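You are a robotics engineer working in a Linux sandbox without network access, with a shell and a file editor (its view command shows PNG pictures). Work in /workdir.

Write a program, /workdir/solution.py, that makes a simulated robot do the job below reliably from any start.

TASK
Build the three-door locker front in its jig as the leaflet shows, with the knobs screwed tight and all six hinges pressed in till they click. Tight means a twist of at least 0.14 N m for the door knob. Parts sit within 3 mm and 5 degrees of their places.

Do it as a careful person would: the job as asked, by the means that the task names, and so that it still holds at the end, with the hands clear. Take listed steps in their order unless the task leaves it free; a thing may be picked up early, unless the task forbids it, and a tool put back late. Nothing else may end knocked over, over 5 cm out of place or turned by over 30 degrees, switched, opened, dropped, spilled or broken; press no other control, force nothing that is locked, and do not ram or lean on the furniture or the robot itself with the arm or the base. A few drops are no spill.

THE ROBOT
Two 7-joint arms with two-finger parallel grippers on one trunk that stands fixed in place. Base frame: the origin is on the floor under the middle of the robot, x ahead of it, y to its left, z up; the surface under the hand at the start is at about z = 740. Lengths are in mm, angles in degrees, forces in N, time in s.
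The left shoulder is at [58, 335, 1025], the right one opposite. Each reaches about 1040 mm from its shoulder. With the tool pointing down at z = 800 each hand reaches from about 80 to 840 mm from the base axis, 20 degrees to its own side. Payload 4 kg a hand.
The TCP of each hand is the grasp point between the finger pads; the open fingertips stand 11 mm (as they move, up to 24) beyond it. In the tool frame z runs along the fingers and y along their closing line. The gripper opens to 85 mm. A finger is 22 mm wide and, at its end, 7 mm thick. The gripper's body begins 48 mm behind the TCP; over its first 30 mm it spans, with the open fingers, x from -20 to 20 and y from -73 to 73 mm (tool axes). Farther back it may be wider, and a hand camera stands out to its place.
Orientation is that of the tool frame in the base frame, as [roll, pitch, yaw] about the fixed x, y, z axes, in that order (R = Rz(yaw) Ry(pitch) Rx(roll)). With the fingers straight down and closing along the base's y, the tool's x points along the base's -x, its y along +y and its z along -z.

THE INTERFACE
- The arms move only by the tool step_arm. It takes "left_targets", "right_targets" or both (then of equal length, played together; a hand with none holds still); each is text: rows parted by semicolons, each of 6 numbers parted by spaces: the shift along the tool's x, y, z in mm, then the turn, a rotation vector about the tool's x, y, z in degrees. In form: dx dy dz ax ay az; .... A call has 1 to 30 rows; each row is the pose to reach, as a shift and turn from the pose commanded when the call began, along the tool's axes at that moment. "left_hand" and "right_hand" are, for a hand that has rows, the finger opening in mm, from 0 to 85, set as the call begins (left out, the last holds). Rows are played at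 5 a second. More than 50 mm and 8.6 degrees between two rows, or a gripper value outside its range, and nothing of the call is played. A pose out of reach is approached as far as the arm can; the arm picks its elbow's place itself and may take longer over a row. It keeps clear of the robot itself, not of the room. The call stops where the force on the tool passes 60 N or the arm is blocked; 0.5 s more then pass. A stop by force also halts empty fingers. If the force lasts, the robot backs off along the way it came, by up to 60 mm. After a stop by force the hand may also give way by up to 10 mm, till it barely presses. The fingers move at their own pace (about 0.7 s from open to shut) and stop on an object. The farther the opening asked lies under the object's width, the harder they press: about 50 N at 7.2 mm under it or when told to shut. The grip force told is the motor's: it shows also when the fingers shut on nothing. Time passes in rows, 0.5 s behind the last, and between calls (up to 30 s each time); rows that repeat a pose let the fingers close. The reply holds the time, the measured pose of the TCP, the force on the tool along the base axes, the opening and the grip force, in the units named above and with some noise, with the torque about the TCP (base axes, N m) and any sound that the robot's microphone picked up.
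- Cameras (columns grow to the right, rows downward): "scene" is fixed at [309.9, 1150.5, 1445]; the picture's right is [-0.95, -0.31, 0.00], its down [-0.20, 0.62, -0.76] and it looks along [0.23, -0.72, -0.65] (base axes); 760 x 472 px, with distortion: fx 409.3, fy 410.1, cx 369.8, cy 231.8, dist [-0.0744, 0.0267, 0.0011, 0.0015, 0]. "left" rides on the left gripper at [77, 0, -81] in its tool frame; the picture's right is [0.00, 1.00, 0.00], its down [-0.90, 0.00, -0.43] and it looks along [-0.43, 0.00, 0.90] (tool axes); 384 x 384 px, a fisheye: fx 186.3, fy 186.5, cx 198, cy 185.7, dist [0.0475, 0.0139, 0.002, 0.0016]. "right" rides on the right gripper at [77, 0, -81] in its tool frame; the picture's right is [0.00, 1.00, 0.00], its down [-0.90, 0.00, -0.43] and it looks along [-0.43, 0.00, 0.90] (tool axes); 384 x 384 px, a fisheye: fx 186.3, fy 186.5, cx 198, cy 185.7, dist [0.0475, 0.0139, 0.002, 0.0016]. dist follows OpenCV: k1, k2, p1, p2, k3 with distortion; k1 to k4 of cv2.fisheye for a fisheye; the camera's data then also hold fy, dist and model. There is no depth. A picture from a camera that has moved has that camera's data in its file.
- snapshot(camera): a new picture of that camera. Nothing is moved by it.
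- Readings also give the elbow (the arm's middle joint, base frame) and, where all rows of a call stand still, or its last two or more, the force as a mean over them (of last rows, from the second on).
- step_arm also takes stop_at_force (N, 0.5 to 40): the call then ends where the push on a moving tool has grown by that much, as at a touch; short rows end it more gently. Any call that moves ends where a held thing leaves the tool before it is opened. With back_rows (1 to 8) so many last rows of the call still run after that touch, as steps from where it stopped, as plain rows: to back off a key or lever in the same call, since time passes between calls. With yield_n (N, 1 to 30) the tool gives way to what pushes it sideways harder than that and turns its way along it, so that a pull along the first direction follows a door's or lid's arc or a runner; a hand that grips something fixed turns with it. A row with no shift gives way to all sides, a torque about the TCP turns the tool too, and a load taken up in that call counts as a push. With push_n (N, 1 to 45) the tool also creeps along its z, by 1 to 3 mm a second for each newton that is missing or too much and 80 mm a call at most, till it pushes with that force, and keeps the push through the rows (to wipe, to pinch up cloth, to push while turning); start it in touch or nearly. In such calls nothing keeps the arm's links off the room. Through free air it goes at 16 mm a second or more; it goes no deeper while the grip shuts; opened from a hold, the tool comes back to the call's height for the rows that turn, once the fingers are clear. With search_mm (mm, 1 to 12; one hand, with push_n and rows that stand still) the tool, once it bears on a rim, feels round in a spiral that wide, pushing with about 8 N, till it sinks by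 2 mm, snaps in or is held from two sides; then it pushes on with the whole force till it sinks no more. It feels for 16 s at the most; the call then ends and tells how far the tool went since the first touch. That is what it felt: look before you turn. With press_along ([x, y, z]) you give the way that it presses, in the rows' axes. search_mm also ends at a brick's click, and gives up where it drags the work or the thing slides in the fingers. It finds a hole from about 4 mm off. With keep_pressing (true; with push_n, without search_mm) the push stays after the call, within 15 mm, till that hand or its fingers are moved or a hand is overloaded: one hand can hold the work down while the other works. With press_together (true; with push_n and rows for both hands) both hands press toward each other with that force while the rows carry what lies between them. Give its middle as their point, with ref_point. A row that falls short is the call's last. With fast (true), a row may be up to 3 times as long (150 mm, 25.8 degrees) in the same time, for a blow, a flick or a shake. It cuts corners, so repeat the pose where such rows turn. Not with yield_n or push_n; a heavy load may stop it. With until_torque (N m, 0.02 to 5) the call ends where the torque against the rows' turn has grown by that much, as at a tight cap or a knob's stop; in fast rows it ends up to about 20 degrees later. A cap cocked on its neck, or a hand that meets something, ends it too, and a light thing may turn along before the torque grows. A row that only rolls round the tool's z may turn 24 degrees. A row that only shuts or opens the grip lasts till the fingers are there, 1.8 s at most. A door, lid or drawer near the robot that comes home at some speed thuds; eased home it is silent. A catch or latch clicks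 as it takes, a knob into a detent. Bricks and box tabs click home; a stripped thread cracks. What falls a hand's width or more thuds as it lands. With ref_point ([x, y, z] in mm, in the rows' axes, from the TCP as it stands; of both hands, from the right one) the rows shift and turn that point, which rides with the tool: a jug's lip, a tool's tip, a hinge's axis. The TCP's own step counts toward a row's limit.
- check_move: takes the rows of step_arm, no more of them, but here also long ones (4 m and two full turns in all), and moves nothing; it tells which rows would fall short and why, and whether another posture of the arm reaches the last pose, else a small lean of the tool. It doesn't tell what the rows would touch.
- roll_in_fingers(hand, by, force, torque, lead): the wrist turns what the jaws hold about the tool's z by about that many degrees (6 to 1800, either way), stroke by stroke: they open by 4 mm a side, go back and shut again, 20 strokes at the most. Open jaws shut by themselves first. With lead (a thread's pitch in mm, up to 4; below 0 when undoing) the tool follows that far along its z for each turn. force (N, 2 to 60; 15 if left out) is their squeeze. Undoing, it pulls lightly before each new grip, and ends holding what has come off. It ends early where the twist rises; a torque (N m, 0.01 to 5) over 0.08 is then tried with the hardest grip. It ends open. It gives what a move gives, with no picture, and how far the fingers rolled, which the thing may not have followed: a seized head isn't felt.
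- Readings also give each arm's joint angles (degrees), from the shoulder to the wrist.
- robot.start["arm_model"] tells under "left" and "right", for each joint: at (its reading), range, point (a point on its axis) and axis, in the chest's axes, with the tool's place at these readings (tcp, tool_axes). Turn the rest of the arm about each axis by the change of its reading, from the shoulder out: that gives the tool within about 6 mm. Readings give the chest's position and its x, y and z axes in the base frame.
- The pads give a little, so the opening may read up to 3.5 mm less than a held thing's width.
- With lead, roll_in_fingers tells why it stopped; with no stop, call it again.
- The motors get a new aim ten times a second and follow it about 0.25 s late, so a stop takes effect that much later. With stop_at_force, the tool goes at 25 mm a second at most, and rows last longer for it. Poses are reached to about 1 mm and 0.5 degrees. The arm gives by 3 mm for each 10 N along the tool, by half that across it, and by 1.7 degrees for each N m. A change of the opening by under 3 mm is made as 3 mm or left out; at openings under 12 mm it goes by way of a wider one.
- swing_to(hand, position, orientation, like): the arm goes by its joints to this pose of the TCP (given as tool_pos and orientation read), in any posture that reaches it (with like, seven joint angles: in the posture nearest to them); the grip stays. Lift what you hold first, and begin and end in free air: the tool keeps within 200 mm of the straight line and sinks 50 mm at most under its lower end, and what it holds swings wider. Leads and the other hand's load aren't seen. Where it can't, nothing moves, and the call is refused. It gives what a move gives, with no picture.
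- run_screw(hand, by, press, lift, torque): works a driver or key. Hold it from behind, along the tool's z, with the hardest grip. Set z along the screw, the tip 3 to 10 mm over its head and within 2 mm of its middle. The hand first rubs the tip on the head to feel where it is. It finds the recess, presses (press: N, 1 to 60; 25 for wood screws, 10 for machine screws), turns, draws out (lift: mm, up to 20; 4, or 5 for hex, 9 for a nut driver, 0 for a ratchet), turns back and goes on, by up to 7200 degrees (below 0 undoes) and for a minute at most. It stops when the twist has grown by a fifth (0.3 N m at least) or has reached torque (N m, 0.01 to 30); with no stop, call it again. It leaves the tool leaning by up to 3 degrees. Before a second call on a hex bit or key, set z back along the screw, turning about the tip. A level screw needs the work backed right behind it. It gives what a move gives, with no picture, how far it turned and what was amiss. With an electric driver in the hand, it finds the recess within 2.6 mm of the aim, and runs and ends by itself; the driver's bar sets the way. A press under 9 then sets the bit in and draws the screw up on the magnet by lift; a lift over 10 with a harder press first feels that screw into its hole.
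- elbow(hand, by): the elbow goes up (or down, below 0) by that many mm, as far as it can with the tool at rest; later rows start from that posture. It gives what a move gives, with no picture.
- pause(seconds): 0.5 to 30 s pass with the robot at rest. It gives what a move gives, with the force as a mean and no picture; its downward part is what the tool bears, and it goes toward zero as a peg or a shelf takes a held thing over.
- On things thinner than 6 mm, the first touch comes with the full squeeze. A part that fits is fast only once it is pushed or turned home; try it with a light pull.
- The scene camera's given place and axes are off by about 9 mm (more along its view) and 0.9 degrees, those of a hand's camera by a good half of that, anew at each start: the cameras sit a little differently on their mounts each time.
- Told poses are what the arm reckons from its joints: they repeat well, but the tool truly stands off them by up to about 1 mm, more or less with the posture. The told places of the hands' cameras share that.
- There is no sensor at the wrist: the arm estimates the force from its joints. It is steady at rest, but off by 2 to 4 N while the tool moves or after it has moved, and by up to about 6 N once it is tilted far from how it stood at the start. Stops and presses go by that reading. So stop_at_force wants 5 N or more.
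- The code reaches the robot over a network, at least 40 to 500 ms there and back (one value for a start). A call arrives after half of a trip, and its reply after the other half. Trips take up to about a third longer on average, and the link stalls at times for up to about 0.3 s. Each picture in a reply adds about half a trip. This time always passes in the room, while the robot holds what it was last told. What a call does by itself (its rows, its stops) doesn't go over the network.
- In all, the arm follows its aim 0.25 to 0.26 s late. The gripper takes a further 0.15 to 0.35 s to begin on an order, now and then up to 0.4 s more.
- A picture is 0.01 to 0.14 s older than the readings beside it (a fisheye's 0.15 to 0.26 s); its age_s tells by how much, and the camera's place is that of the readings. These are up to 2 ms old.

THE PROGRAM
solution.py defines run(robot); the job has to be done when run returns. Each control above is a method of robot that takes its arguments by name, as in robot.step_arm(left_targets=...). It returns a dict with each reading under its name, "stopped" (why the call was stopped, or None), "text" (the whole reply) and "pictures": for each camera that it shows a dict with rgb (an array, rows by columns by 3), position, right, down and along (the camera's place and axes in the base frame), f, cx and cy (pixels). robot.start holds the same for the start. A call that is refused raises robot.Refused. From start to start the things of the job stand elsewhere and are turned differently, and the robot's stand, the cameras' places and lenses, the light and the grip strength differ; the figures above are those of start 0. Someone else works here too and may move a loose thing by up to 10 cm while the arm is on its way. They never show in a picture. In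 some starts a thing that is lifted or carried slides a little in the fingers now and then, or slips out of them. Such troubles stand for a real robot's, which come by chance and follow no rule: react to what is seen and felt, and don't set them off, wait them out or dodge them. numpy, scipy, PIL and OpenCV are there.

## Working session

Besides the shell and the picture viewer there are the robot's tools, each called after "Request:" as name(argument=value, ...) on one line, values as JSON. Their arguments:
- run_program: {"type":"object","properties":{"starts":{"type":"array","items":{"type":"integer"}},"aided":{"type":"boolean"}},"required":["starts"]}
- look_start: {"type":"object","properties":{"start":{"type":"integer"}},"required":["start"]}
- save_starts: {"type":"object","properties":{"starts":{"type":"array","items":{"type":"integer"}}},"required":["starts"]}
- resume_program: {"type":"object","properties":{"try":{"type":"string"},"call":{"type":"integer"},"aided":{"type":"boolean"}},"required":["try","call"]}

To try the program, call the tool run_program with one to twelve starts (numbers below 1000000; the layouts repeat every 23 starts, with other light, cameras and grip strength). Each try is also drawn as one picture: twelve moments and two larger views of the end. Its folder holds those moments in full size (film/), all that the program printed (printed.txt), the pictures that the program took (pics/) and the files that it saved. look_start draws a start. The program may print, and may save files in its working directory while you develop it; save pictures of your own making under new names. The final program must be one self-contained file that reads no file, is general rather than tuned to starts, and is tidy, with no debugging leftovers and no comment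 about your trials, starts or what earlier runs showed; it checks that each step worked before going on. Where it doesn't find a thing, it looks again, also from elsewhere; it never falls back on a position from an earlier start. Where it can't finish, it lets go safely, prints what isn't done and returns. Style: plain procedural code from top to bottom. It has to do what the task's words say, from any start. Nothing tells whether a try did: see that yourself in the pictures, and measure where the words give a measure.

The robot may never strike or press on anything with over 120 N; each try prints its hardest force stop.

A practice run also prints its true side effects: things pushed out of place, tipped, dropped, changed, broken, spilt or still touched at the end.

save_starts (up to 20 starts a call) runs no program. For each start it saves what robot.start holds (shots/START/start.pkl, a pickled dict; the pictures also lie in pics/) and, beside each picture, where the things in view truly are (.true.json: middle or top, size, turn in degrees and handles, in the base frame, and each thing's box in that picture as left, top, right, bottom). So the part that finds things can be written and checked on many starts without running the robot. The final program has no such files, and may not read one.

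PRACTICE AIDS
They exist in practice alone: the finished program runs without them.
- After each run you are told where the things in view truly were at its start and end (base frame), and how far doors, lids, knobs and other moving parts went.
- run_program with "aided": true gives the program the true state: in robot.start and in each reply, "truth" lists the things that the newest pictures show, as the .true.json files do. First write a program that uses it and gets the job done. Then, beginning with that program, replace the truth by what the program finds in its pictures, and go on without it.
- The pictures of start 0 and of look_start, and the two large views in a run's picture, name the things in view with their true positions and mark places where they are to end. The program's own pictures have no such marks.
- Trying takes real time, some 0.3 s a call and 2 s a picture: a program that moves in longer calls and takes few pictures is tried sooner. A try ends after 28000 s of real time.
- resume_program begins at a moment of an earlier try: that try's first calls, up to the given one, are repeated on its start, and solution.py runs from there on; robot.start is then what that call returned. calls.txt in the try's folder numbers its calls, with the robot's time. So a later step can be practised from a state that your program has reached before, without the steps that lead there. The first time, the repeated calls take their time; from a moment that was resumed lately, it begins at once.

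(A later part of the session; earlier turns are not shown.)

Request:
run_program(starts=[12,5,6,17,0,9,21,2], aided=true)

```text
start 12: the program ran to its end; ended at 1171 s after 619 calls; force stops 0; side effects: none; picture: runs/031_start12/film.png
truly, at the start (base frame, mm): plain rail middle [284.0, 121.0, 749.0], turned -90.0 degrees; drilled rail middle [382.0, 144.0, 749.0], turned -91.0 degrees; stile middle [754.0, 565.0, 749.0], turned 180.0 degrees; stile middle [720.0, 303.0, 749.0], turned 5.0 degrees; stile middle [713.0, 27.0, 749.0], turned 1.0 degrees; stile middle [811.0, -171.0, 749.0], turned 103.0 degrees; locker door middle [380.0, 638.0, 777.0], turned -88.0 degrees; locker door middle [570.0, 638.0, 777.0], turned -93.0 degrees; locker door middle [540.0, -318.0, 777.0], turned -88.0 degrees; door knob middle [649.0, -218.0, 753.0], turned -91.0 degrees; door knob middle [653.0, -292.0, 753.0], turned -60.0 degrees; door knob middle [749.0, -396.0, 753.0], turned -109.0 degrees; knock-in hinge middle [325.0, -256.0, 755.0], turned -90.0 degrees; knock-in hinge middle [325.0, -318.0, 755.0], turned -90.0 degrees; knock-in hinge middle [325.0, -380.0, 755.0], turned -90.0 degrees; knock-in hinge middle [399.0, -256.0, 755.0], turned -90.0 degrees
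truly, at the end (base frame, mm): plain rail middle [457.0, 160.0, 758.0], turned -90.0 degrees; drilled rail middle [643.0, 161.0, 758.0], turned -90.0 degrees; stile middle [550.0, 455.0, 758.0], turned 90.0 degrees; stile middle [551.0, 258.0, 758.0], turned 90.0 degrees; stile middle [550.0, 69.0, 763.0], turned 90.0 degrees; stile middle [551.0, -133.0, 758.0], turned 90.0 degrees; locker door middle [380.0, 638.0, 777.0], turned -88.0 degrees; locker door middle [570.0, 638.0, 777.0], turned -93.0 degrees; locker door middle [540.0, -318.0, 777.0], turned -88.0 degrees; door knob middle [649.0, -218.0, 753.0], turned -91.0 degrees; door knob middle [653.0, -292.0, 753.0], turned -60.0 degrees; door knob middle [749.0, -396.0, 753.0], turned -109.0 degrees; knock-in hinge middle [325.0, -256.0, 755.0], turned -90.0 degrees; knock-in hinge middle [325.0, -318.0, 755.0], turned -90.0 degrees; knock-in hinge middle [325.0, -380.0, 755.0], turned -90.0 degrees; knock-in hinge middle [399.0, -256.0, 755.0], turned -90.0 degrees
Setback: a stile does not go into its place.
Setback: no loose stile is to be seen.
Setback: no loose stile is to be seen.
Setback: no loose stile is to be seen.
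GAVE UP 1 of the 4 stiles could not be fitted

start 5: the program ran to its end; ended at 1456 s after 784 calls; force stops 0; side effects: none; picture: runs/031_start5/film.png
truly, at the start (base frame, mm): plain rail middle [256.0, 182.0, 749.0], turned -90.0 degrees; drilled rail middle [324.0, 229.0, 749.0], turned -91.0 degrees; stile middle [757.0, 574.0, 749.0], turned -140.0 degrees; stile middle [674.0, 334.0, 749.0], turned -2.0 degrees; stile middle [678.0, 82.0, 749.0], turned 2.0 degrees; stile middle [741.0, -144.0, 749.0], turned -85.0 degrees; locker door middle [330.0, 688.0, 777.0], turned -88.0 degrees; locker door middle [520.0, 688.0, 777.0], turned -93.0 degrees; locker door middle [490.0, -268.0, 777.0], turned -88.0 degrees; door knob middle [695.0, -222.0, 753.0], turned -75.0 degrees; door knob middle [611.0, -219.0, 753.0], turned -78.0 degrees; door knob middle [631.0, -358.0, 753.0], turned -109.0 degrees; knock-in hinge middle [275.0, -206.0, 755.0], turned -90.0 degrees; knock-in hinge middle [275.0, -268.0, 755.0], turned -90.0 degrees; knock-in hinge middle [275.0, -330.0, 755.0], turned -90.0 degrees; knock-in hinge middle [349.0, -206.0, 755.0], turned -90.0 degrees
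truly, at the end (base frame, mm): plain rail middle [407.0, 210.0, 758.0], turned -90.0 degrees; drilled rail middle [593.0, 210.0, 758.0], turned -90.0 degrees; stile middle [500.0, 504.0, 758.0], turned -90.0 degrees; stile middle [500.0, 309.0, 758.0], turned -90.0 degrees; stile middle [500.0, 112.0, 758.0], turned 90.0 degrees; stile middle [500.0, -84.0, 758.0], turned -90.0 degrees; locker door middle [500.0, 209.0, 764.0], turned -90.0 degrees; locker door middle [500.0, 406.0, 764.0], turned -90.0 degrees; locker door middle [500.0, 15.0, 764.0], turned -90.0 degrees; door knob middle [695.0, -222.0, 753.0], turned -75.0 degrees; door knob middle [611.0, -219.0, 753.0], turned -78.0 degrees; door knob middle [631.0, -358.0, 753.0], turned -109.0 degrees; knock-in hinge middle [275.0, -206.0, 755.0], turned -90.0 degrees; knock-in hinge middle [275.0, -268.0, 755.0], turned -90.0 degrees; knock-in hinge middle [275.0, -330.0, 755.0], turned -90.0 degrees; knock-in hinge middle [349.0, -206.0, 755.0], turned -90.0 degrees
Setback: a door does not go into its place.
Setback: no loose door is to be seen.
Setback: no loose door is to be seen.
Setback: no loose door is to be seen.
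GAVE UP 1 of the 3 doors could not be fitted

start 6: the program ran to its end; ended at 1659 s after 804 calls; force stops 0; side effects: none; picture: runs/031_start6/film.png
truly, at the start (base frame, mm): plain rail middle [335.0, 394.0, 749.0], turned -90.0 degrees; drilled rail middle [402.0, 367.0, 749.0], turned -88.0 degrees; stile middle [751.0, 864.0, 749.0], turned -32.0 degrees; stile middle [765.0, 511.0, 749.0], turned -7.0 degrees; stile middle [764.0, 216.0, 749.0], turned 14.0 degrees; stile middle [927.0, -3.0, 749.0], turned -69.0 degrees; locker door middle [430.0, 838.0, 777.0], turned -88.0 degrees; locker door middle [620.0, 838.0, 777.0], turned -93.0 degrees; locker door middle [590.0, -118.0, 777.0], turned -88.0 degrees; door knob middle [774.0, -86.0, 753.0], turned -113.0 degrees; door knob middle [720.0, -39.0, 753.0], turned -86.0 degrees; door knob middle [598.0, -240.0, 753.0], turned -97.0 degrees; knock-in hinge middle [375.0, -56.0, 755.0], turned -90.0 degrees; knock-in hinge middle [375.0, -118.0, 755.0], turned -90.0 degrees; knock-in hinge middle [375.0, -180.0, 755.0], turned -90.0 degrees; knock-in hinge middle [449.0, -56.0, 755.0], turned -90.0 degrees
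truly, at the end (base frame, mm): plain rail middle [506.0, 360.0, 758.0], turned -90.0 degrees; drilled rail middle [693.0, 360.0, 758.0], turned -90.0 degrees; stile middle [600.0, 66.0, 758.0], turned -90.0 degrees; stile middle [600.0, 654.0, 758.0], turned -90.0 degrees; stile middle [600.0, 262.0, 758.0], turned 90.0 degrees; stile middle [600.0, 458.0, 758.0], turned -90.0 degrees; locker door middle [600.0, 556.0, 763.0], turned -90.0 degrees; locker door middle [600.0, 360.0, 764.0], turned -90.0 degrees; locker door middle [600.0, 164.0, 764.0], turned -90.0 degrees; door knob middle [774.0, -86.0, 753.0], turned -113.0 degrees; door knob middle [598.0, -240.0, 753.0], turned -97.0 degrees; knock-in hinge middle [674.0, 604.0, 768.0], turned -90.0 degrees; knock-in hinge middle [674.0, 508.0, 768.0], turned -88.0 degrees; knock-in hinge middle [674.0, 408.0, 768.0], turned -91.0 degrees; knock-in hinge middle [674.0, 312.0, 768.0], turned -90.0 degrees; knock-in hinge middle [675.0, 212.0, 768.0], turned -89.0 degrees
Setback: a stile does not sit in the fingers as it should.

start 17: the program ran to its end; ended at 4247 s after 1639 calls; force stops 0; side effects: none; picture: runs/031_start17/film.png
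truly, at the start (base frame, mm): plain rail middle [419.0, 185.0, 749.0], turned -90.0 degrees; drilled rail middle [491.0, 120.0, 749.0], turned -88.0 degrees; stile middle [890.0, 539.0, 749.0], turned -74.0 degrees; stile middle [855.0, 335.0, 749.0], turned -2.0 degrees; stile middle [973.0, -185.0, 749.0], turned -8.0 degrees; stile middle [845.0, -199.0, 749.0], turned 13.0 degrees; locker door middle [480.0, 638.0, 777.0], turned -88.0 degrees; locker door middle [670.0, 638.0, 777.0], turned -93.0 degrees; locker door middle [640.0, -318.0, 777.0], turned -88.0 degrees; door knob middle [750.0, -245.0, 753.0], turned 21.0 degrees; door knob middle [766.0, -324.0, 753.0], turned -94.0 degrees; door knob middle [734.0, -434.0, 753.0], turned -86.0 degrees; knock-in hinge middle [425.0, -256.0, 755.0], turned -90.0 degrees; knock-in hinge middle [425.0, -318.0, 755.0], turned -90.0 degrees; knock-in hinge middle [425.0, -380.0, 755.0], turned -90.0 degrees; knock-in hinge middle [499.0, -256.0, 755.0], turned -90.0 degrees
truly, at the end (base frame, mm): plain rail middle [557.0, 161.0, 758.0], turned -90.0 degrees; drilled rail middle [743.0, 160.0, 758.0], turned -90.0 degrees; stile middle [650.0, 454.0, 758.0], turned -90.0 degrees; stile middle [649.0, 259.0, 758.0], turned -90.0 degrees; stile middle [653.0, -137.0, 768.0], turned -90.0 degrees; stile middle [650.0, 62.0, 758.0], turned 90.0 degrees; locker door middle [480.0, 638.0, 777.0], turned -88.0 degrees; locker door middle [670.0, 638.0, 777.0], turned -93.0 degrees; locker door middle [640.0, -318.0, 777.0], turned -88.0 degrees; door knob middle [750.0, -245.0, 753.0], turned 21.0 degrees; door knob middle [766.0, -324.0, 753.0], turned -94.0 degrees; door knob middle [734.0, -434.0, 753.0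], turned -86.0 degrees; knock-in hinge middle [425.0, -256.0, 755.0], turned -90.0 degrees; knock-in hinge middle [425.0, -318.0, 755.0], turned -90.0 degrees; knock-in hinge middle [425.0, -380.0, 755.0], turned -90.0 degrees; knock-in hinge middle [499.0, -256.0, 755.0], turned -90.0 degrees
Setback: a stile does not go into its place.
Setback: a stile does not go into its place.
Setback: a stile does not go into its place.
Setback: a stile does not go into its place.
Setback: a stile does not go into its place.
Setback: a stile does not go into its place.
Setback: a stile does not go into its place.
Setback: a stile does not go into its place.
Setback: a stile does not go into its place.
Setback: a stile does not go into its place.
Setback: a stile does not go into its place.
Setback: a stile does not go into its place.
Setback: a stile does not go into its place.
Setback: a stile does not go into its place.
Setback: a stile does not go into its place.
Setback: a stile does not go into its place.
Setback: a stile does not go into its place.
Setback: a stile does not go into its place.
Setback: no loose stile is to be seen.
Setback: no loose stile is to be seen.
Setback: no loose stile is to be seen.
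GAVE UP 1 of the 4 stiles could not be fitted

start 0: the program ran to its end; ended at 659 s after 339 calls; force stops 0; side effects: none; picture: runs/031_start0/film.png
truly, at the start (base frame, mm): plain rail middle [321.0, 298.0, 749.0], turned -90.0 degrees; drilled rail middle [397.0, 233.0, 749.0], turned -90.0 degrees; stile middle [732.0, 708.0, 749.0], turned -174.0 degrees; stile middle [711.0, 468.0, 749.0], turned 10.0 degrees; stile middle [720.0, 168.0, 749.0], turned -18.0 degrees; stile middle [886.0, -20.0, 749.0], turned 89.0 degrees; locker door middle [380.0, 738.0, 777.0], turned -88.0 degrees; locker door middle [570.0, 738.0, 777.0], turned -93.0 degrees; locker door middle [540.0, -218.0, 777.0], turned -88.0 degrees; door knob middle [766.0, -160.0, 753.0], turned -52.0 degrees; door knob middle [762.0, -97.0, 753.0], turned -121.0 degrees; door knob middle [662.0, -323.0, 753.0], turned -86.0 degrees; knock-in hinge middle [325.0, -156.0, 755.0], turned -90.0 degrees; knock-in hinge middle [325.0, -218.0, 755.0], turned -90.0 degrees; knock-in hinge middle [325.0, -280.0, 755.0], turned -90.0 degrees; knock-in hinge middle [399.0, -156.0, 755.0], turned -90.0 degrees
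truly, at the end (base frame, mm): plain rail middle [458.0, 260.0, 762.0], turned -90.0 degrees; drilled rail middle [397.0, 233.0, 749.0], turned -90.0 degrees; stile middle [732.0, 708.0, 749.0], turned -174.0 degrees; stile middle [711.0, 468.0, 749.0], turned 10.0 degrees; stile middle [720.0, 168.0, 749.0], turned -18.0 degrees; stile middle [886.0, -20.0, 749.0], turned 89.0 degrees; locker door middle [380.0, 738.0, 777.0], turned -88.0 degrees; locker door middle [570.0, 738.0, 777.0], turned -93.0 degrees; locker door middle [540.0, -218.0, 777.0], turned -88.0 degrees; door knob middle [766.0, -160.0, 753.0], turned -52.0 degrees; door knob middle [762.0, -97.0, 753.0], turned -121.0 degrees; door knob middle [662.0, -323.0, 753.0], turned -86.0 degrees; knock-in hinge middle [325.0, -156.0, 755.0], turned -90.0 degrees; knock-in hinge middle [325.0, -218.0, 755.0], turned -90.0 degrees; knock-in hinge middle [325.0, -280.0, 755.0], turned -90.0 degrees; knock-in hinge middle [399.0, -156.0, 755.0], turned -90.0 degrees
Setback: no loose plain rail is to be seen.
Setback: no loose plain rail is to be seen.
Setback: no loose plain rail is to be seen.
GAVE UP 1 of the 1 plain rails could not be fitted

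start 9: the program ran to its end; ended at 3634 s after 1543 calls; force stops 3, the hardest at 60 N; side effects: none; picture: runs/031_start9/film.png
truly, at the start (base frame, mm): plain rail middle [242.0, 257.0, 749.0], turned -89.0 degrees; drilled rail middle [332.0, 234.0, 749.0], turned -91.0 degrees; stile middle [756.0, 618.0, 749.0], turned -52.0 degrees; stile middle [668.0, 408.0, 749.0], turned -164.0 degrees; stile middle [665.0, 89.0, 749.0], turned 13.0 degrees; stile middle [791.0, -143.0, 749.0], turned 65.0 degrees; locker door middle [330.0, 738.0, 777.0], turned -88.0 degrees; locker door middle [520.0, 738.0, 777.0], turned -93.0 degrees; locker door middle [490.0, -218.0, 777.0], turned -88.0 degrees; door knob middle [628.0, -152.0, 753.0], turned -74.0 degrees; door knob middle [669.0, -246.0, 753.0], turned -115.0 degrees; door knob middle [601.0, -314.0, 753.0], turned -95.0 degrees; knock-in hinge middle [275.0, -156.0, 755.0], turned -90.0 degrees; knock-in hinge middle [275.0, -218.0, 755.0], turned -90.0 degrees; knock-in hinge middle [275.0, -280.0, 755.0], turned -90.0 degrees; knock-in hinge middle [349.0, -156.0, 755.0], turned -90.0 degrees
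truly, at the end (base frame, mm): plain rail middle [407.0, 261.0, 758.0], turned -90.0 degrees; drilled rail middle [593.0, 261.0, 758.0], turned -90.0 degrees; stile middle [499.0, 555.0, 758.0], turned -90.0 degrees; stile middle [500.0, 358.0, 758.0], turned -90.0 degrees; stile middle [500.0, 162.0, 758.0], turned 90.0 degrees; stile middle [500.0, -34.0, 758.0], turned 90.0 degrees; locker door middle [236.0, 604.0, 755.0], turned 132.0 degrees; locker door middle [501.0, 458.0, 764.0], turned -90.0 degrees; locker door middle [500.0, 260.0, 764.0], turned -90.0 degrees; door knob middle [628.0, -152.0, 753.0], turned -74.0 degrees; door knob middle [669.0, -246.0, 753.0], turned -115.0 degrees; door knob middle [601.0, -314.0, 753.0], turned -95.0 degrees; knock-in hinge middle [275.0, -156.0, 755.0], turned -90.0 degrees; knock-in hinge middle [275.0, -218.0, 755.0], turned -90.0 degrees; knock-in hinge middle [275.0, -280.0, 755.0], turned -90.0 degrees; knock-in hinge middle [349.0, -156.0, 755.0], turned -90.0 degrees
Setback: the fingers met something at a stile.
Setback: a stile does not go into its place.
Setback: the left hand did not get where it was sent (stopped in row 2 (left hand): the force on the tool passed its limit at 60 N (the readings are from after the stop); the commanded pose is now the measured one).
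Setback: the left hand did not get where it was sent (stopped in row 2 (left hand): the force on the tool passed its limit at 60 N (the readings are from after the stop); the commanded pose is now the measured one).
Setback: the left hand did not get where it was sent (stopped in row 16 (left hand): the arm was blocked; the commanded pose is now the measured one).
Setback: a door does not go into its place.
Setback: the left hand did not get where it was sent (out of reach).
Setback: the left hand did not get where it was sent (out of reach).
Setback: the left hand did not get where it was sent (out of reach).
Setback: a door does not go into its place.
Setback: a door does not go into its place.
Setback: a door does not go into its place.
Setback: the left hand did not get where it was sent (stopped in row 2 (left hand): the force on the tool passed its limit at 60 N (the readings are from after the stop); the commanded pose is now the measured one).
Setback: the left hand did not get where it was sent (out of reach).
Setback: the left hand did not get where it was sent (out of reach).
Setback: the left hand did not get where it was sent (out of reach).
Setback: a door did not come up with the fingers.
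Setback: a door does not go into its place.
Setback: the left hand did not get where it was sent (out of reach).
GAVE UP 3 of the 3 doors could not be fitted

start 21: the program ran to its end; ended at 2461 s after 1070 calls; force stops 0; side effects: none; picture: runs/031_start21/film.png
truly, at the start (base frame, mm): plain rail middle [281.0, 481.0, 749.0], turned -88.0 degrees; drilled rail middle [371.0, 266.0, 749.0], turned -89.0 degrees; stile middle [780.0, 619.0, 749.0], turned -123.0 degrees; stile middle [715.0, 397.0, 749.0], turned -5.0 degrees; stile middle [705.0, 128.0, 749.0], turned 5.0 degrees; stile middle [826.0, -80.0, 749.0], turned 30.0 degrees; locker door middle [380.0, 738.0, 777.0], turned -88.0 degrees; locker door middle [570.0, 738.0, 777.0], turned -93.0 degrees; locker door middle [540.0, -218.0, 777.0], turned -88.0 degrees; door knob middle [723.0, -88.0, 753.0], turned -87.0 degrees; door knob middle [666.0, -119.0, 753.0], turned -73.0 degrees; door knob middle [707.0, -174.0, 753.0], turned -102.0 degrees; knock-in hinge middle [325.0, -156.0, 755.0], turned -90.0 degrees; knock-in hinge middle [325.0, -218.0, 755.0], turned -90.0 degrees; knock-in hinge middle [325.0, -280.0, 755.0], turned -90.0 degrees; knock-in hinge middle [399.0, -156.0, 755.0], turned -90.0 degrees
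truly, at the end (base frame, mm): plain rail middle [457.0, 260.0, 758.0], turned -90.0 degrees; drilled rail middle [643.0, 260.0, 758.0], turned -90.0 degrees; stile middle [550.0, 554.0, 758.0], turned -90.0 degrees; stile middle [551.0, 358.0, 758.0], turned -90.0 degrees; stile middle [551.0, 162.0, 758.0], turned 90.0 degrees; stile middle [352.0, 160.0, 749.0], turned 0.0 degrees; locker door middle [380.0, 738.0, 777.0], turned -88.0 degrees; locker door middle [570.0, 738.0, 777.0], turned -93.0 degrees; locker door middle [540.0, -218.0, 777.0], turned -88.0 degrees; knock-in hinge middle [325.0, -156.0, 755.0], turned -90.0 degrees; knock-in hinge middle [325.0, -218.0, 755.0], turned -90.0 degrees; knock-in hinge middle [325.0, -280.0, 755.0], turned -90.0 degrees; knock-in hinge middle [399.0, -156.0, 755.0], turned -90.0 degrees; knock-in hinge middle [399.0, -218.0, 755.0], turned -90.0 degrees; knock-in hinge middle [399.0, -280.0, 755.0], turned -90.0 degrees
Setback: a stile does not go into its place.
Setback: a stile does not go into its place.
Setback: a stile does not go into its place.
Setback: a stile does not go into its place.
Setback: a stile does not go into its place.
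Setback: a stile does not go into its place.
Setback: a stile does not go into its place.
Setback: a stile does not go into its place.
Setback: a stile does not go into its place.
Setback: the fingers met something at a stile.
Setback: a stile does not go into its place.
Setback: a stile does not go into its place.
Setback: a stile does not go into its place.
Setback: a stile does not go into its place.
Setback: a stile does not go into its place.
Setback: a stile does not go into its place.
Setback: a stile does not go into its place.
GAVE UP 2 of the 4 stiles could not be fitted

start 2: the program ran to its end; ended at 2794 s after 1385 calls; force stops 0; side effects: none; picture: runs/031_start2/film.png
truly, at the start (base frame, mm): plain rail middle [366.0, 325.0, 749.0], turned -90.0 degrees; drilled rail middle [436.0, 331.0, 749.0], turned -88.0 degrees; stile middle [890.0, 757.0, 749.0], turned -13.0 degrees; stile middle [764.0, 468.0, 749.0], turned 4.0 degrees; stile middle [753.0, 194.0, 749.0], turned 4.0 degrees; stile middle [815.0, -112.0, 749.0], turned -174.0 degrees; locker door middle [430.0, 788.0, 777.0], turned -88.0 degrees; locker door middle [620.0, 788.0, 777.0], turned -93.0 degrees; locker door middle [590.0, -168.0, 777.0], turned -88.0 degrees; door knob middle [746.0, -82.0, 753.0], turned -105.0 degrees; door knob middle [723.0, -167.0, 753.0], turned -94.0 degrees; door knob middle [717.0, -273.0, 753.0], turned -101.0 degrees; knock-in hinge middle [375.0, -106.0, 755.0], turned -90.0 degrees; knock-in hinge middle [375.0, -168.0, 755.0], turned -90.0 degrees; knock-in hinge middle [375.0, -230.0, 755.0], turned -90.0 degrees; knock-in hinge middle [449.0, -106.0, 755.0], turned -90.0 degrees
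truly, at the end (base frame, mm): plain rail middle [507.0, 310.0, 758.0], turned -90.0 degrees; drilled rail middle [693.0, 310.0, 758.0], turned -90.0 degrees; stile middle [599.0, 605.0, 758.0], turned -90.0 degrees; stile middle [600.0, 408.0, 758.0], turned -90.0 degrees; stile middle [600.0, 212.0, 758.0], turned -90.0 degrees; stile middle [599.0, 16.0, 758.0], turned -90.0 degrees; locker door middle [375.0, 599.0, 755.0], turned -93.0 degrees; locker door middle [599.0, 506.0, 764.0], turned -90.0 degrees; locker door middle [600.0, 113.0, 764.0], turned -90.0 degrees; door knob middle [746.0, -82.0, 753.0], turned -105.0 degrees; door knob middle [723.0, -167.0, 753.0], turned -94.0 degrees; door knob middle [717.0, -273.0, 753.0], turned -101.0 degrees; knock-in hinge middle [375.0, -106.0, 755.0], turned -90.0 degrees; knock-in hinge middle [375.0, -168.0, 755.0], turned -90.0 degrees; knock-in hinge middle [375.0, -230.0, 755.0], turned -90.0 degrees; knock-in hinge middle [449.0, -106.0, 755.0], turned -90.0 degrees
Setback: the fingers missed a stile.
Setback: the fingers missed a stile.
Setback: the left hand did not get where it was sent (out of reach).
Setback: a door does not go into its place.
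Setback: the left hand did not get where it was sent (out of reach).
Setback: the left hand did not get where it was sent (out of reach).
Setback: a door does not go into its place.
Setback: a door does not go into its place.
Setback: a door does not go into its place.
Setback: the left hand did not get where it was sent (out of reach).
Setback: a door does not go into its place.
Setback: a door does not sit in the fingers as it should.
Setback: the left hand did not get where it was sent (out of reach).
Setback: a door does not sit in the fingers as it should.
Setback: the left hand did not get where it was sent (stopped in row 7 (left hand): the held thing left the tool; the commanded pose is now the measured one).
Setback: a door did not come up with the fingers.
Setback: the left hand did not get where it was sent (out of reach).
Setback: the left hand did not get where it was sent (out of reach).
Setback: the left hand did not get where it was sent (out of reach).
Setback: a door does not go into its place.
GAVE UP 3 of the 3 doors could not be fitted
```

```bash
cd /workdir; f(){ echo "== $1"; grep -v "mark \|\] load\|\] take\|\] jig" runs/031_start$1/notes.txt | sed -n "$2" | cut -c1-175; }; f 0 '23,50p'; f 12 '23,110p'
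```

```text
== 0
[62 t122 v23] DROP plain rail [-3.06 -1.43] 25.74 [456.22 260.68 767.  ]
[62 t122 v23] SETBACK a plain rail was let fall 
[72 t137 v27] examined plain rail [456.22 238.91] [458.27 229.48 767.  ] 0.00 0.36
[72 t137 v27]    truth [458.0, 260.0, 762.0] -90.00 tilt 13 [749.0, 775.0] mine yaw 0.17
[92 t178 v36] examined plain rail [456.22 259.91] [457.92 261.68 767.  ] 0.00 0.50
[92 t178 v36]    truth [458.0, 260.0, 762.0] -90.00 tilt 13 [749.0, 775.0] mine yaw 0.13
[132 t255 v54] examined plain rail [459.22 262.91] [458.05 261.74 767.  ] 0.00 0.51
[132 t255 v54]    truth [458.0, 260.0, 762.0] -90.00 tilt 13 [749.0, 775.0] mine yaw 0.10
[140 t269 v58] examined plain rail [453.22 235.91] [458.28 228.95 767.  ] 0.00 0.35
[140 t269 v58]    truth [458.0, 260.0, 762.0] -90.00 tilt 13 [749.0, 775.0] mine yaw 0.14
[160 t310 v67] examined plain rail [456.22 259.91] [457.93 262.   767.  ] 0.00 0.50
[160 t310 v67]    truth [458.0, 260.0, 762.0] -90.00 tilt 13 [749.0, 775.0] mine yaw 0.16
[201 t388 v85] examined plain rail [456.22 262.91] [458.11 262.01 767.  ] 0.00 0.47
[201 t388 v85]    truth [458.0, 260.0, 762.0] -90.00 tilt 13 [749.0, 775.0] mine yaw 0.14
[201 t388 v85] SETBACK no loose plain rail is to be seen 
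[209 t402 v89] examined plain rail [453.22 235.91] [457.95 234.66 767.  ] 0.00 0.35
[209 t402 v89]    truth [458.0, 260.0, 762.0] -90.00 tilt 13 [749.0, 775.0] mine yaw 0.11
[229 t443 v98] examined plain rail [456.22 259.91] [458.21 261.96 767.  ] 0.00 0.48
[229 t443 v98]    truth [458.0, 260.0, 762.0] -90.00 tilt 13 [749.0, 775.0] mine yaw 0.17
[269 t519 v116] examined plain rail [456.22 262.91] [457.8  262.14 767.  ] 0.00 0.51
[269 t519 v116]    truth [458.0, 260.0, 762.0] -90.00 tilt 13 [749.0, 775.0] mine yaw 0.09
[269 t519 v116] SETBACK no loose plain rail is to be seen 
[277 t532 v120] examined plain rail [453.22 238.91] [458.19 232.76 767.  ] 0.00 0.38
[277 t532 v120]    truth [458.0, 260.0, 762.0] -90.00 tilt 13 [749.0, 775.0] mine yaw 0.15
[297 t574 v129] examined plain rail [456.22 259.91] [457.88 261.98 767.  ] 0.00 0.49
[297 t574 v129]    truth [458.0, 260.0, 762.0] -90.00 tilt 13 [749.0, 775.0] mine yaw 0.19
[337 t651 v147] examined plain rail [456.22 262.91] [457.88 261.98 767.  ] 0.00 0.47
[337 t651 v147]    truth [458.0, 260.0, 762.0] -90.00 tilt 13 [749.0, 775.0] mine yaw 0.12
== 12
[53 t104 v22] step plain rail fit left 0.00 [284.97 121.81] [457. 160.] 0.00
[60 t121 v25] inspect plain rail [-0.37 -0.89  0.    0.    0.   -0.31] 0.98
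[69 t135 v26] DROP plain rail [-0.17  0.04] 19.73 [457.32 160.4  767.  ]
[69 t135 v26] SETBACK a plain rail was let fall 
[79 t150 v30] examined plain rail [457.32 177.48] [457.26 185.42 767.  ] 0.00 0.39
[79 t150 v30]    truth [457.0, 160.0, 758.0] -90.00 tilt 0 [749.0, 767.0] mine yaw 0.33
[99 t194 v39] examined plain rail [457.32 162.48] [457.36 160.46 767.  ] 0.00 0.96
[99 t194 v39]    truth [457.0, 160.0, 758.0] -90.00 tilt 0 [749.0, 767.0] mine yaw 0.11
[99 t194 v39] step plain rail fit left 0.00 [457.36 160.46] [457.32 160.4 ] 0.00
[101 t199 v40] inspect plain rail [ 0.11 -0.59  0.    0.    0.   -0.04] 0.98
[103 t201 v41] verify plain rail [-0.16  0.77 -1.9   0.03  0.35  0.03] 0.98
[103 t201 v41] step drilled rail fit left 0.00 [382.71 143.95] [643.32 160.55] 0.00
[109 t212 v44] inspect drilled rail [-0.06  0.05  0.    0.    0.   -0.04] 0.98
[120 t229 v46] down [ 0.25  0.15  0.68  0.1  -0.24 -0.04]
[124 t234 v47] verify drilled rail [ 0.24  0.02 -1.14  0.26  0.87 -0.06] 0.98
[124 t234 v47] step stile fit left 0.00 [720.08 303.95] [550.21 258.61] 0.00
[128 t242 v49] inspect stile [-0.5  -0.03  0.    0.    0.    0.04] 0.98
[137 t257 v50] DROP stile [-1.4  -0.93] 28.04 [550.09 258.72 767.  ]
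[137 t257 v50] SETBACK a stile was let fall 
[147 t270 v54] examined stile [544.37 258.61] [551.05 258.98 767.  ] 0.00 0.95
[147 t270 v54]    truth [551.0, 258.0, 758.0] 90.00 tilt 0 [749.0, 767.0] mine yaw -89.81
[147 t270 v54] step stile fit left 0.00 [551.05 258.98] [550.21 258.61] 0.00
[149 t275 v55] inspect stile [ 0.08 -0.11  0.    0.    0.    0.  ] 0.93
[151 t277 v56] verify stile [ 0.03  0.38 -0.45 -0.3   0.08 -0.06] 0.91
[151 t277 v56] step stile fit left 4.00 [714.75  28.18] [550.54  62.61] 0.00
[155 t284 v58] inspect stile [-0.78 -0.13  0.    0.    0.    0.09] 0.98
[164 t300 v59] DROP stile [0.65 0.45] 28.62 [550.5   62.42 767.  ]
[164 t300 v59] SETBACK a stile was let fall 
[174 t312 v63] examined stile [517.37  69.61] [551.1   67.45 767.  ] 0.00 0.47
[174 t312 v63]    truth [550.0, 69.0, 763.0] 90.00 tilt 18 [749.0, 777.0] mine yaw -89.56
[194 t356 v72] examined stile [511.37  63.61] [550.43  69.11 767.  ] 0.00 0.44
[194 t356 v72]    truth [550.0, 69.0, 763.0] 90.00 tilt 18 [749.0, 777.0] mine yaw -89.69
[200 t367 v75] examined stile [916.37 420.61] [896.24 408.72 758.  ] 0.00 0.09
[200 t367 v75]    truth [754.0, 565.0, 749.0] 180.00 tilt 0 [740.0, 758.0] mine yaw -62.57
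[206 t377 v78] examined stile [934.37 393.61] [909.27 389.99 758.  ] 0.00 0.08
[206 t377 v78]    truth [754.0, 565.0, 749.0] 180.00 tilt 0 [740.0, 758.0] mine yaw -84.71
[246 t454 v96] examined stile [511.37  63.61] [551.01  67.32 767.  ] 0.00 0.53
[246 t454 v96]    truth [550.0, 69.0, 763.0] 90.00 tilt 18 [749.0, 777.0] mine yaw -89.62
[246 t454 v96] step stile fit left 4.00 [753.77 566.91] [549.89 454.61] 0.00
[250 t465 v98] inspect stile [-0.15 -1.03  0.    0.    0.   -0.04] 0.98
[259 t480 v99] DROP stile [-2.79  1.61] 32.97 [550.   454.86 767.  ]
[259 t480 v99] SETBACK a stile was let fall 
[269 t493 v103] examined stile [511.37 453.61] [547.74 454.01 775.8 ] 12.08 0.97
[269 t493 v103]    truth [547.0, 455.0, 768.0] 91.00 tilt 12 [751.0, 784.0] mine yaw -88.59
[269 t493 v103] step stile fit left 0.00 [547.74 454.01] [550.54  62.61] 0.00
[273 t503 v105] inspect stile [ 0.02  0.09  0.18  0.07 -0.29 -0.03] 0.95
[286 t523 v107] down [ 2.39  0.63 25.63  0.15  0.45  0.06]
[287 t540 v107] search [ 2.13 -0.03 25.43  0.45  0.15  0.16]
[296 t548 v108] down [ 2.82  0.5  25.29  0.22  0.09  0.62]
[297 t566 v108] search [ 2.37  2.61 25.29  0.22 -0.1   1.32]
[306 t574 v109] down [ 1.91  0.67 25.41  0.22  0.27 -0.67]
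[307 t592 v109] search [ 3.89  2.79 24.71  0.42 -0.12  0.72]
[309 t594 v109] SETBACK a stile does not go into its place 
[311 t602 v109] laid [ 0.7  -0.49 -0.59  0.02  0.08  0.27]
[323 t619 v113] examined stile [352.37 411.61] [352.64 411.43 758.  ] 0.00 0.99
[323 t619 v113]    truth [353.0, 411.0, 749.0] -180.00 tilt 0 [740.0, 758.0] mine yaw 0.33
[323 t619 v113] step stile fit left 0.00 [352.64 411.43] [549.89 454.61] 0.00
[327 t628 v115] inspect stile [ 0.15 -0.35  0.    0.    0.   -0.09] 0.98
[338 t647 v117] down [-0.31  0.38  0.19 -0.16 -0.06 -0.08]
[342 t651 v118] verify stile [-0.16  0.79 -0.26 -0.55  0.32 -0.04] 0.92
[342 t651 v118] step stile fit right 8.00 [ 811.24 -170.11] [ 550.86 -133.39] 0.00
[347 t663 v120] inspect stile [ 0.5  -0.28  0.    0.    0.    0.03] 0.97
[356 t677 v121] DROP stile [0.14 0.4 ] 26.77 [ 550.42 -133.13  767.  ]
[356 t677 v121] SETBACK a stile was let fall 
[366 t690 v125] examined stile [ 544.37 -134.39] [ 550.34 -133.07  767.  ] 0.00 0.90
[366 t690 v125]    truth [551.0, -133.0, 758.0] 90.00 tilt 0 [749.0, 767.0] mine yaw -90.27
[366 t690 v125] step stile fit right 0.00 [ 550.34 -133.07] [ 550.86 -133.39] 0.00
[368 t695 v126] inspect stile [ 0.1   0.31  0.    0.    0.   -0.03] 0.89
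[370 t697 v127] verify stile [-0.14  1.52 -0.37 -1.49  0.33  0.06] 0.90
[379 t714 v131] examined stile [511.37  63.61] [550.61  67.53 767.  ] 0.00 0.54
[379 t714 v131]    truth [550.0, 69.0, 763.0] 90.00 tilt 18 [749.0, 777.0] mine yaw -89.82
[399 t757 v140] examined stile [511.37  63.61] [550.86  67.71 767.  ] 0.00 0.50
[399 t757 v140]    truth [550.0, 69.0, 763.0] 90.00 tilt 18 [749.0, 777.0] mine yaw -89.81
[405 t769 v143] examined stile [874.37 390.61] [842.43 384.52 758.  ] 0.00 0.18
[405 t769 v143]    truth [550.0, 455.0, 758.0] 90.00 tilt 0 [749.0, 767.0] mine yaw -84.79
[411 t779 v146] examined stile [928.37 432.61] [910.13 415.65 758.  ] 0.00 0.09
[411 t779 v146]    truth [550.0, 455.0, 758.0] 90.00 tilt 0 [749.0, 767.0] mine yaw -61.55
[451 t854 v164] examined stile [511.37  63.61] [550.79  67.74 767.  ] 0.00 0.53
[451 t854 v164]    truth [550.0, 69.0, 763.0] 90.00 tilt 18 [749.0, 777.0] mine yaw -89.67
[451 t854 v164] SETBACK no loose stile is to be seen 
[459 t868 v168] examined stile [511.37  63.61] [494.68  67.27 767.  ] 0.00 0.23
[459 t868 v168]    truth [550.0, 69.0, 763.0] 90.00 tilt 18 [749.0, 777.0] mine yaw -89.82
[465 t878 v171] examined stile [403.37 768.61] [373.23 756.24 758.  ] 0.00 0.11
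[465 t878 v171]    truth [550.0, 455.0, 758.0] 90.00 tilt 0 [749.0, 767.0] mine yaw -91.31
[485 t918 v180] examined stile [511.37  63.61] [540.4  67.2 767. ] 0.00 0.26
[485 t918 v180]    truth [550.0, 69.0, 763.0] 90.00 tilt 18 [749.0, 777.0] mine yaw -89.75
[491 t929 v183] examined stile [916.37 420.61] [899.48 406.86 758.  ] 0.00 0.10
[491 t929 v183]    truth [550.0, 455.0, 758.0] 90.00 tilt 0 [749.0, 767.0] mine yaw -58.23
```

```bash
cd /workdir; f(){ echo "== $1"; grep -v "mark \|\] load\|\] take\|\] jig\|was let fall" runs/031_start$1/notes.txt | sed -n "$2" | cut -c1-150; }; for s in 12 5 6 17 9 21 2; do echo "== $s"; grep -A3 "DROP" runs/031_start$s/notes.txt | grep -v "let fall\|^--" | sed 's/\[[0-9]* t[0-9]* //' | awk '{printf "%s | ", $0} /truth/{print ""}' | sed 's/examined [a-z ]*\[[^]]*\]//; s/  */ /g; s/mine yaw//; s/| v[0-9]*\]//g' | cut -c1-210; done
```

```text
== 12
v26] DROP plain rail [-0.17 0.04] 19.73 [457.32 160.4 767. ]  [457.26 185.42 767. ] 0.00 0.39  truth [457.0, 160.0, 758.0] -90.00 tilt 0 [749.0, 767.0]  0.33 | 
v50] DROP stile [-1.4 -0.93] 28.04 [550.09 258.72 767. ]  [551.05 258.98 767. ] 0.00 0.95  truth [551.0, 258.0, 758.0] 90.00 tilt 0 [749.0, 767.0]  -89.81 | 
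v59] DROP stile [0.65 0.45] 28.62 [550.5 62.42 767. ]  [551.1 67.45 767. ] 0.00 0.47  truth [550.0, 69.0, 763.0] 90.00 tilt 18 [749.0, 777.0]  -89.56 | 
v99] DROP stile [-2.79 1.61] 32.97 [550. 454.86 767. ]  [547.74 454.01 775.8 ] 12.08 0.97  truth [547.0, 455.0, 768.0] 91.00 tilt 12 [751.0, 784.0]  -88.59 | 
v121] DROP stile [0.14 0.4 ] 26.77 [ 550.42 -133.13 767. ]  [ 550.34 -133.07 767. ] 0.00 0.90  truth [551.0, -133.0, 758.0] 90.00 tilt 0 [749.0, 767.0]  -90.27 | 
== 5
v23] DROP plain rail [-0.12 0.9 ] 17.52 [406.97 209.94 767. ]  [406.47 242.08 767. ] 0.00 0.43  truth [407.0, 210.0, 758.0] -90.00 tilt 0 [749.0, 767.0]  -0.01 | 
v47] DROP stile [-0.56 0.87] 30.06 [500.44 -84.33 767. ]  [500.57 -84.12 767. ] 0.00 0.95  truth [500.0, -84.0, 758.0] -90.00 tilt 0 [749.0, 767.0]  -90.29 | 
v56] DROP stile [ 0.76 -0.18] 33.53 [499.84 307.69 767. ]  [484.81 307.58 767. ] 0.00 0.24  truth [500.0, 308.0, 758.0] -90.00 tilt 0 [749.0, 767.0]  -90.03 | 
v74] DROP stile [-0.36 -0.01] 26.82 [499.45 111.92 767. ]  [478.84 112.08 767. ] 0.00 0.24  truth [500.0, 113.0, 758.0] 90.00 tilt 0 [749.0, 767.0]  -90.17 | 
v108] DROP stile [ 0.2 -0.43] 34.64 [500.25 503.77 767. ]  [483.84 503.43 767. ] 0.00 0.23  truth [500.0, 504.0, 758.0] -90.00 tilt 0 [749.0, 767.0]  -90.00 | 
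v138] DROP door [-0.77 1.88] 35.71 [499.99 13.77 767. ]  [499.98 13.86 767. ] 0.00 0.70  truth [500.0, 15.0, 764.0] -90.00 tilt 0 [749.0, 778.0]  0.01 | 
v156] DROP door [-1.53 0.46] 33.93 [499.61 405.61 767. ]  [497.8 406.77 774.77] 7.13 0.83  truth [497.0, 407.0, 772.0] -90.00 tilt 7 [749.0, 796.0]  0.07 | 
v163] DROP door [0.84 1.35] 23.22 [499.41 209.97 767. ]  [499.96 209.68 767. ] 0.00 0.56  truth [500.0, 210.0, 763.0] -91.00 tilt 0 [749.0, 778.0]  -0.27 | 
== 6
v22] DROP plain rail [0.38 0.97] 30.74 [506.68 360.61 767. ]  [504.08 325.38 767. ] 0.00 0.42  truth [506.0, 360.0, 762.0] -90.00 tilt 13 [749.0, 775.0]  0.16 | 
v50] DROP stile [-0.48 -0.49] 28.71 [600.34 263.01 767. ]  [600.26 262.66 767. ] 0.00 0.97  truth [601.0, 262.0, 758.0] 90.00 tilt 0 [749.0, 767.0]  -89.94 | 
v59] DROP stile [0.68 4.72] 27.35 [599.66 458.73 767. ]  [542.4 458.68 767. ] 0.00 0.21  truth [600.0, 460.0, 763.0] -89.00 tilt 6 [749.0, 777.0]  -89.52 | 
v75] DROP stile [-1.1 -0.18] 33.25 [599.84 654.67 767. ]  [600.14 654.96 767. ] 0.00 0.98  truth [601.0, 655.0, 758.0] -90.00 tilt 0 [749.0, 767.0]  -89.95 | 
v84] DROP stile [-0.81 -0.41] 35.04 [600.27 66.49 767. ]  [599.44 67.44 769.42] 11.63 0.94  truth [599.0, 65.0, 762.0] -90.00 tilt 13 [749.0, 775.0]  -89.85 | 
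v112] DROP door [-0.19 -2.52] 32.87 [599.66 360.82 767. ]  [599.44 360.92 767. ] 0.00 0.76  truth [599.0, 360.0, 763.0] -90.00 tilt 0 [749.0, 778.0]  0.28 | 
v121] DROP door [-0.22 0.26] 37.60 [599.24 556.76 767. ]  [599.75 557.17 767. ] 0.00 0.94  truth [600.0, 557.0, 764.0] -91.00 tilt 0 [749.0, 778.0]  -0.27 | 
v130] DROP door [-0.99 -3.67] 34.36 [599.87 164.46 767. ]  [599.6 161.9 775.89] 6.74 0.91  truth [600.0, 161.0, 773.0] -90.00 tilt 7 [749.0, 796.0]  0.12 | 
v144] DROP knob [0.87 0.9 ] 30.08 [553.62 557.29 787. ]  [552.92 557.75 787. ] 0.00 0.74  truth [554.0, 557.0, 785.0] -85.00 tilt 0 [772.0, 799.0]  16.00 | 
v152] DROP hinge [0.26 1.57] 17.67 [674.88 212.96 771.5 ]  [674.42 213.25 769. ] 0.00 0.80  truth [675.0, 213.0, 769.0] -89.00 tilt 0 [759.0, 779.0]  -178.00 | 
v160] DROP hinge [3.08 0.03] 21.24 [674.43 116.89 771.5 ]  [678.42 117.25 778. ] 0.00 0.84  truth [679.0, 117.0, 777.0] -89.00 tilt 0 [767.0, 786.0]  -178.00 | 
v166] DROP hinge [ 0.99 -0.32] 25.64 [673.79 312.96 771.5 ]  [676.92 315.75 778. ] 0.00 0.74  truth [677.0, 315.0, 774.0] -100.00 tilt 15 [758.0, 790.0]  172.00 | 
v172] DROP hinge [-1.4 -5.09] 18.38 [673.59 408.95 771.5 ]  [673.42 403.75 778. ] 0.00 0.83  truth [674.0, 403.0, 777.0] -90.00 tilt 0 [767.0, 786.0]  180.00 | 
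v178] DROP hinge [13.44 36.05] 39.03 [674.15 509.94 771.5 ]  [687.92 545.75 778. ] 0.00 0.84  truth [688.0, 545.0, 777.0] -94.00 tilt 0 [767.0, 786.0]  -4.00 | 
v188] DROP hinge [-0.02 -0.3 ] 15.07 [673.55 604.49 771.5 ]  [673.42 603.75 769. ] 0.00 0.81  truth [674.0, 604.0, 769.0] -90.00 tilt 0 [759.0, 779.0]  -2.00 | 
== 17
v23] DROP plain rail [-2.96 1.52] 29.20 [556.73 159.87 767. ]  [560.66 124.05 767. ] 0.00 0.45  truth [561.0, 160.0, 765.0] -89.00 tilt 8 [751.0, 780.0]  0.97 | 
v46] DROP drilled rail [-0.05 -0.51] 21.67 [742.68 159.65 767. ]  [742.86 125.44 767. ] 0.00 0.46  truth [743.0, 160.0, 758.0] -90.00 tilt 0 [749.0, 767.0]  0.08 | 
v64] DROP stile [0.47 0.78] 23.78 [649.19 454.02 767. ]  [592.37 453.81 767. ] 0.00 0.43  truth [650.0, 454.0, 758.0] -90.00 tilt 0 [749.0, 767.0]  -89.79 | 
v108] DROP stile [ 0.22 -0.3 ] 32.93 [649.16 61.93 767. ]  [588.87 62.02 767. ] 0.00 0.44  truth [649.0, 62.0, 758.0] 90.00 tilt 0 [749.0, 767.0]  -89.84 | 
v136] DROP stile [2.07 1.01] 32.07 [649.41 257.84 767. ]  [649.07 258.07 771.51] 13.37 0.97  truth [649.0, 261.0, 762.0] 90.00 tilt 15 [749.0, 776.0]  -89.61 | 
v342] DROP stile [ 4.56 -4.7 ] 28.22 [ 649.42 -133.46 767. ]  [ 656.32 -135.46 767. ] 0.00 0.33  truth [653.0, -138.0, 768.0] -90.00 tilt 17 [749.0, 787.0]  -89.13 | 
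== 9
v38] DROP drilled rail [-0.46 -0.26] 24.04 [592.76 259.94 767. ]  [592.83 292.92 767. ] 0.00 0.37  truth [593.0, 260.0, 758.0] -90.00 tilt 0 [749.0, 767.0]  -179.90 | 
v56] DROP stile [0.21 2.15] 33.56 [499.52 358.27 767. ]  [461.84 361.04 767. ] 0.00 0.19  truth [501.0, 361.0, 762.0] -90.00 tilt 16 [749.0, 776.0]  -90.25 | 
v99] DROP stile [1.33 0.35] 23.93 [499.97 162.32 767. ]  [500.44 162.42 767. ] 0.00 0.86  truth [500.0, 162.0, 758.0] 90.00 tilt 0 [749.0, 767.0]  -89.93 | 
v108] DROP stile [-0.43 0.89] 29.67 [499.85 554.5 767. ]  [487.27 553.75 767. ] 0.00 0.40  truth [500.0, 554.0, 758.0] -90.00 tilt 0 [749.0, 767.0]  -89.92 | 
v154] DROP stile [-1.33 -1.16] 23.20 [500.32 -34.22 767. ]  [498.86 -32.88 767. ] 0.00 0.27  truth [499.0, -34.0, 768.0] 90.00 tilt 12 [751.0, 785.0]  -91.12 | 
v237] DROP door [-4.77 0.54] 32.11 [500.35 63.96 767. ]  [497.97 63.9 775.38] 7.49 0.76  truth [497.0, 64.0, 772.0] -90.00 tilt 7 [749.0, 796.0]  -0.06 | 
v244] DROP door [ 0.23 -0.55] 24.28 [499.75 456.62 767. ]  [499.67 456.73 767. ] 0.00 0.40  truth [499.0, 457.0, 764.0] -90.00 tilt 0 [749.0, 778.0]  0.06 | 
v278] DROP door [-1.28 2. ] 23.41 [500.06 260.53 767. ]  [499.64 260.7 767. ] 0.00 0.50  truth [500.0, 261.0, 764.0] -90.00 tilt 0 [749.0, 778.0]  0.35 | 
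== 21
v34] DROP stile [-1.01 0.41] 36.74 [549.51 358.62 767. ]  [550.26 358.42 767. ] 0.00 0.94  truth [551.0, 358.0, 758.0] -90.00 tilt 0 [749.0, 767.0]  -90.02 | 
v43] DROP stile [-0.21 0.34] 29.12 [549.46 554.37 767. ]  [549.81 554.47 767. ] 0.00 0.95  truth [550.0, 554.0, 758.0] -90.00 tilt 0 [749.0, 767.0]  -89.69 | 
v52] DROP stile [3.33 3.7 ] 26.36 [550.28 -33.08 767. ]  [549.1 -32.46 771.37] 14.55 0.99  truth [550.0, -31.0, 763.0] 91.00 tilt 15 [749.0, 776.0]  -89.14 | 
v59] DROP stile [-0.21 -0.15] 30.12 [549.44 162.83 767. ]  [530.36 162.45 767. ] 0.00 0.30  truth [549.0, 162.0, 758.0] 90.00 tilt 0 [749.0, 767.0]  -89.76 | 
== 2
v29] DROP drilled rail [-0.45 -0.71] 30.41 [693.21 309.86 767. ]  [690.54 277.44 767. ] 0.00 0.33  truth [692.0, 310.0, 762.0] -90.00 tilt 13 [749.0, 775.0]  0.08 | 
v53] DROP stile [-0.95 0.24] 27.94 [599.83 408.15 767. ]  [538.31 408.91 767. ] 0.00 0.21  truth [601.0, 409.0, 762.0] 90.00 tilt 13 [749.0, 775.0]  -90.06 | 
v69] DROP stile [-5.03 2.18] 36.67 [599.72 212.29 767. ]  [594.07 213.01 775.85] 1.09 0.97  truth [594.0, 213.0, 767.0] 91.00 tilt 0 [758.0, 776.0]  -89.30 | 
v78] DROP stile [0.35 0.13] 32.54 [600.05 16.29 767. ]  [600.17 15.47 771.34] 15.37 0.95  truth [600.0, 13.0, 762.0] -90.00 tilt 15 [749.0, 776.0]  -90.28 | 
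v92] DROP stile [-0.95 -4.86] 28.71 [600.04 604.01 767. ]  [599.88 601.27 772.04] 15.73 0.99  truth [600.0, 599.0, 763.0] -89.00 tilt 17 [749.0, 777.0]  -89.50 | 
v139] DROP door [-0.45 0.65] 32.71 [599.8 114.31 767. ]  [600.57 113.54 767. ] 0.00 0.46  truth [600.0, 113.0, 764.0] -90.00 tilt 0 [749.0, 778.0]  -0.00 | 
v173] DROP door [-0.19 -0.84] 33.05 [599.96 505.88 767. ]  [600.48 506.6 767. ] 0.00 0.47  truth [601.0, 506.0, 764.0] -91.00 tilt 0 [749.0, 778.0]  -0.20 | 
```

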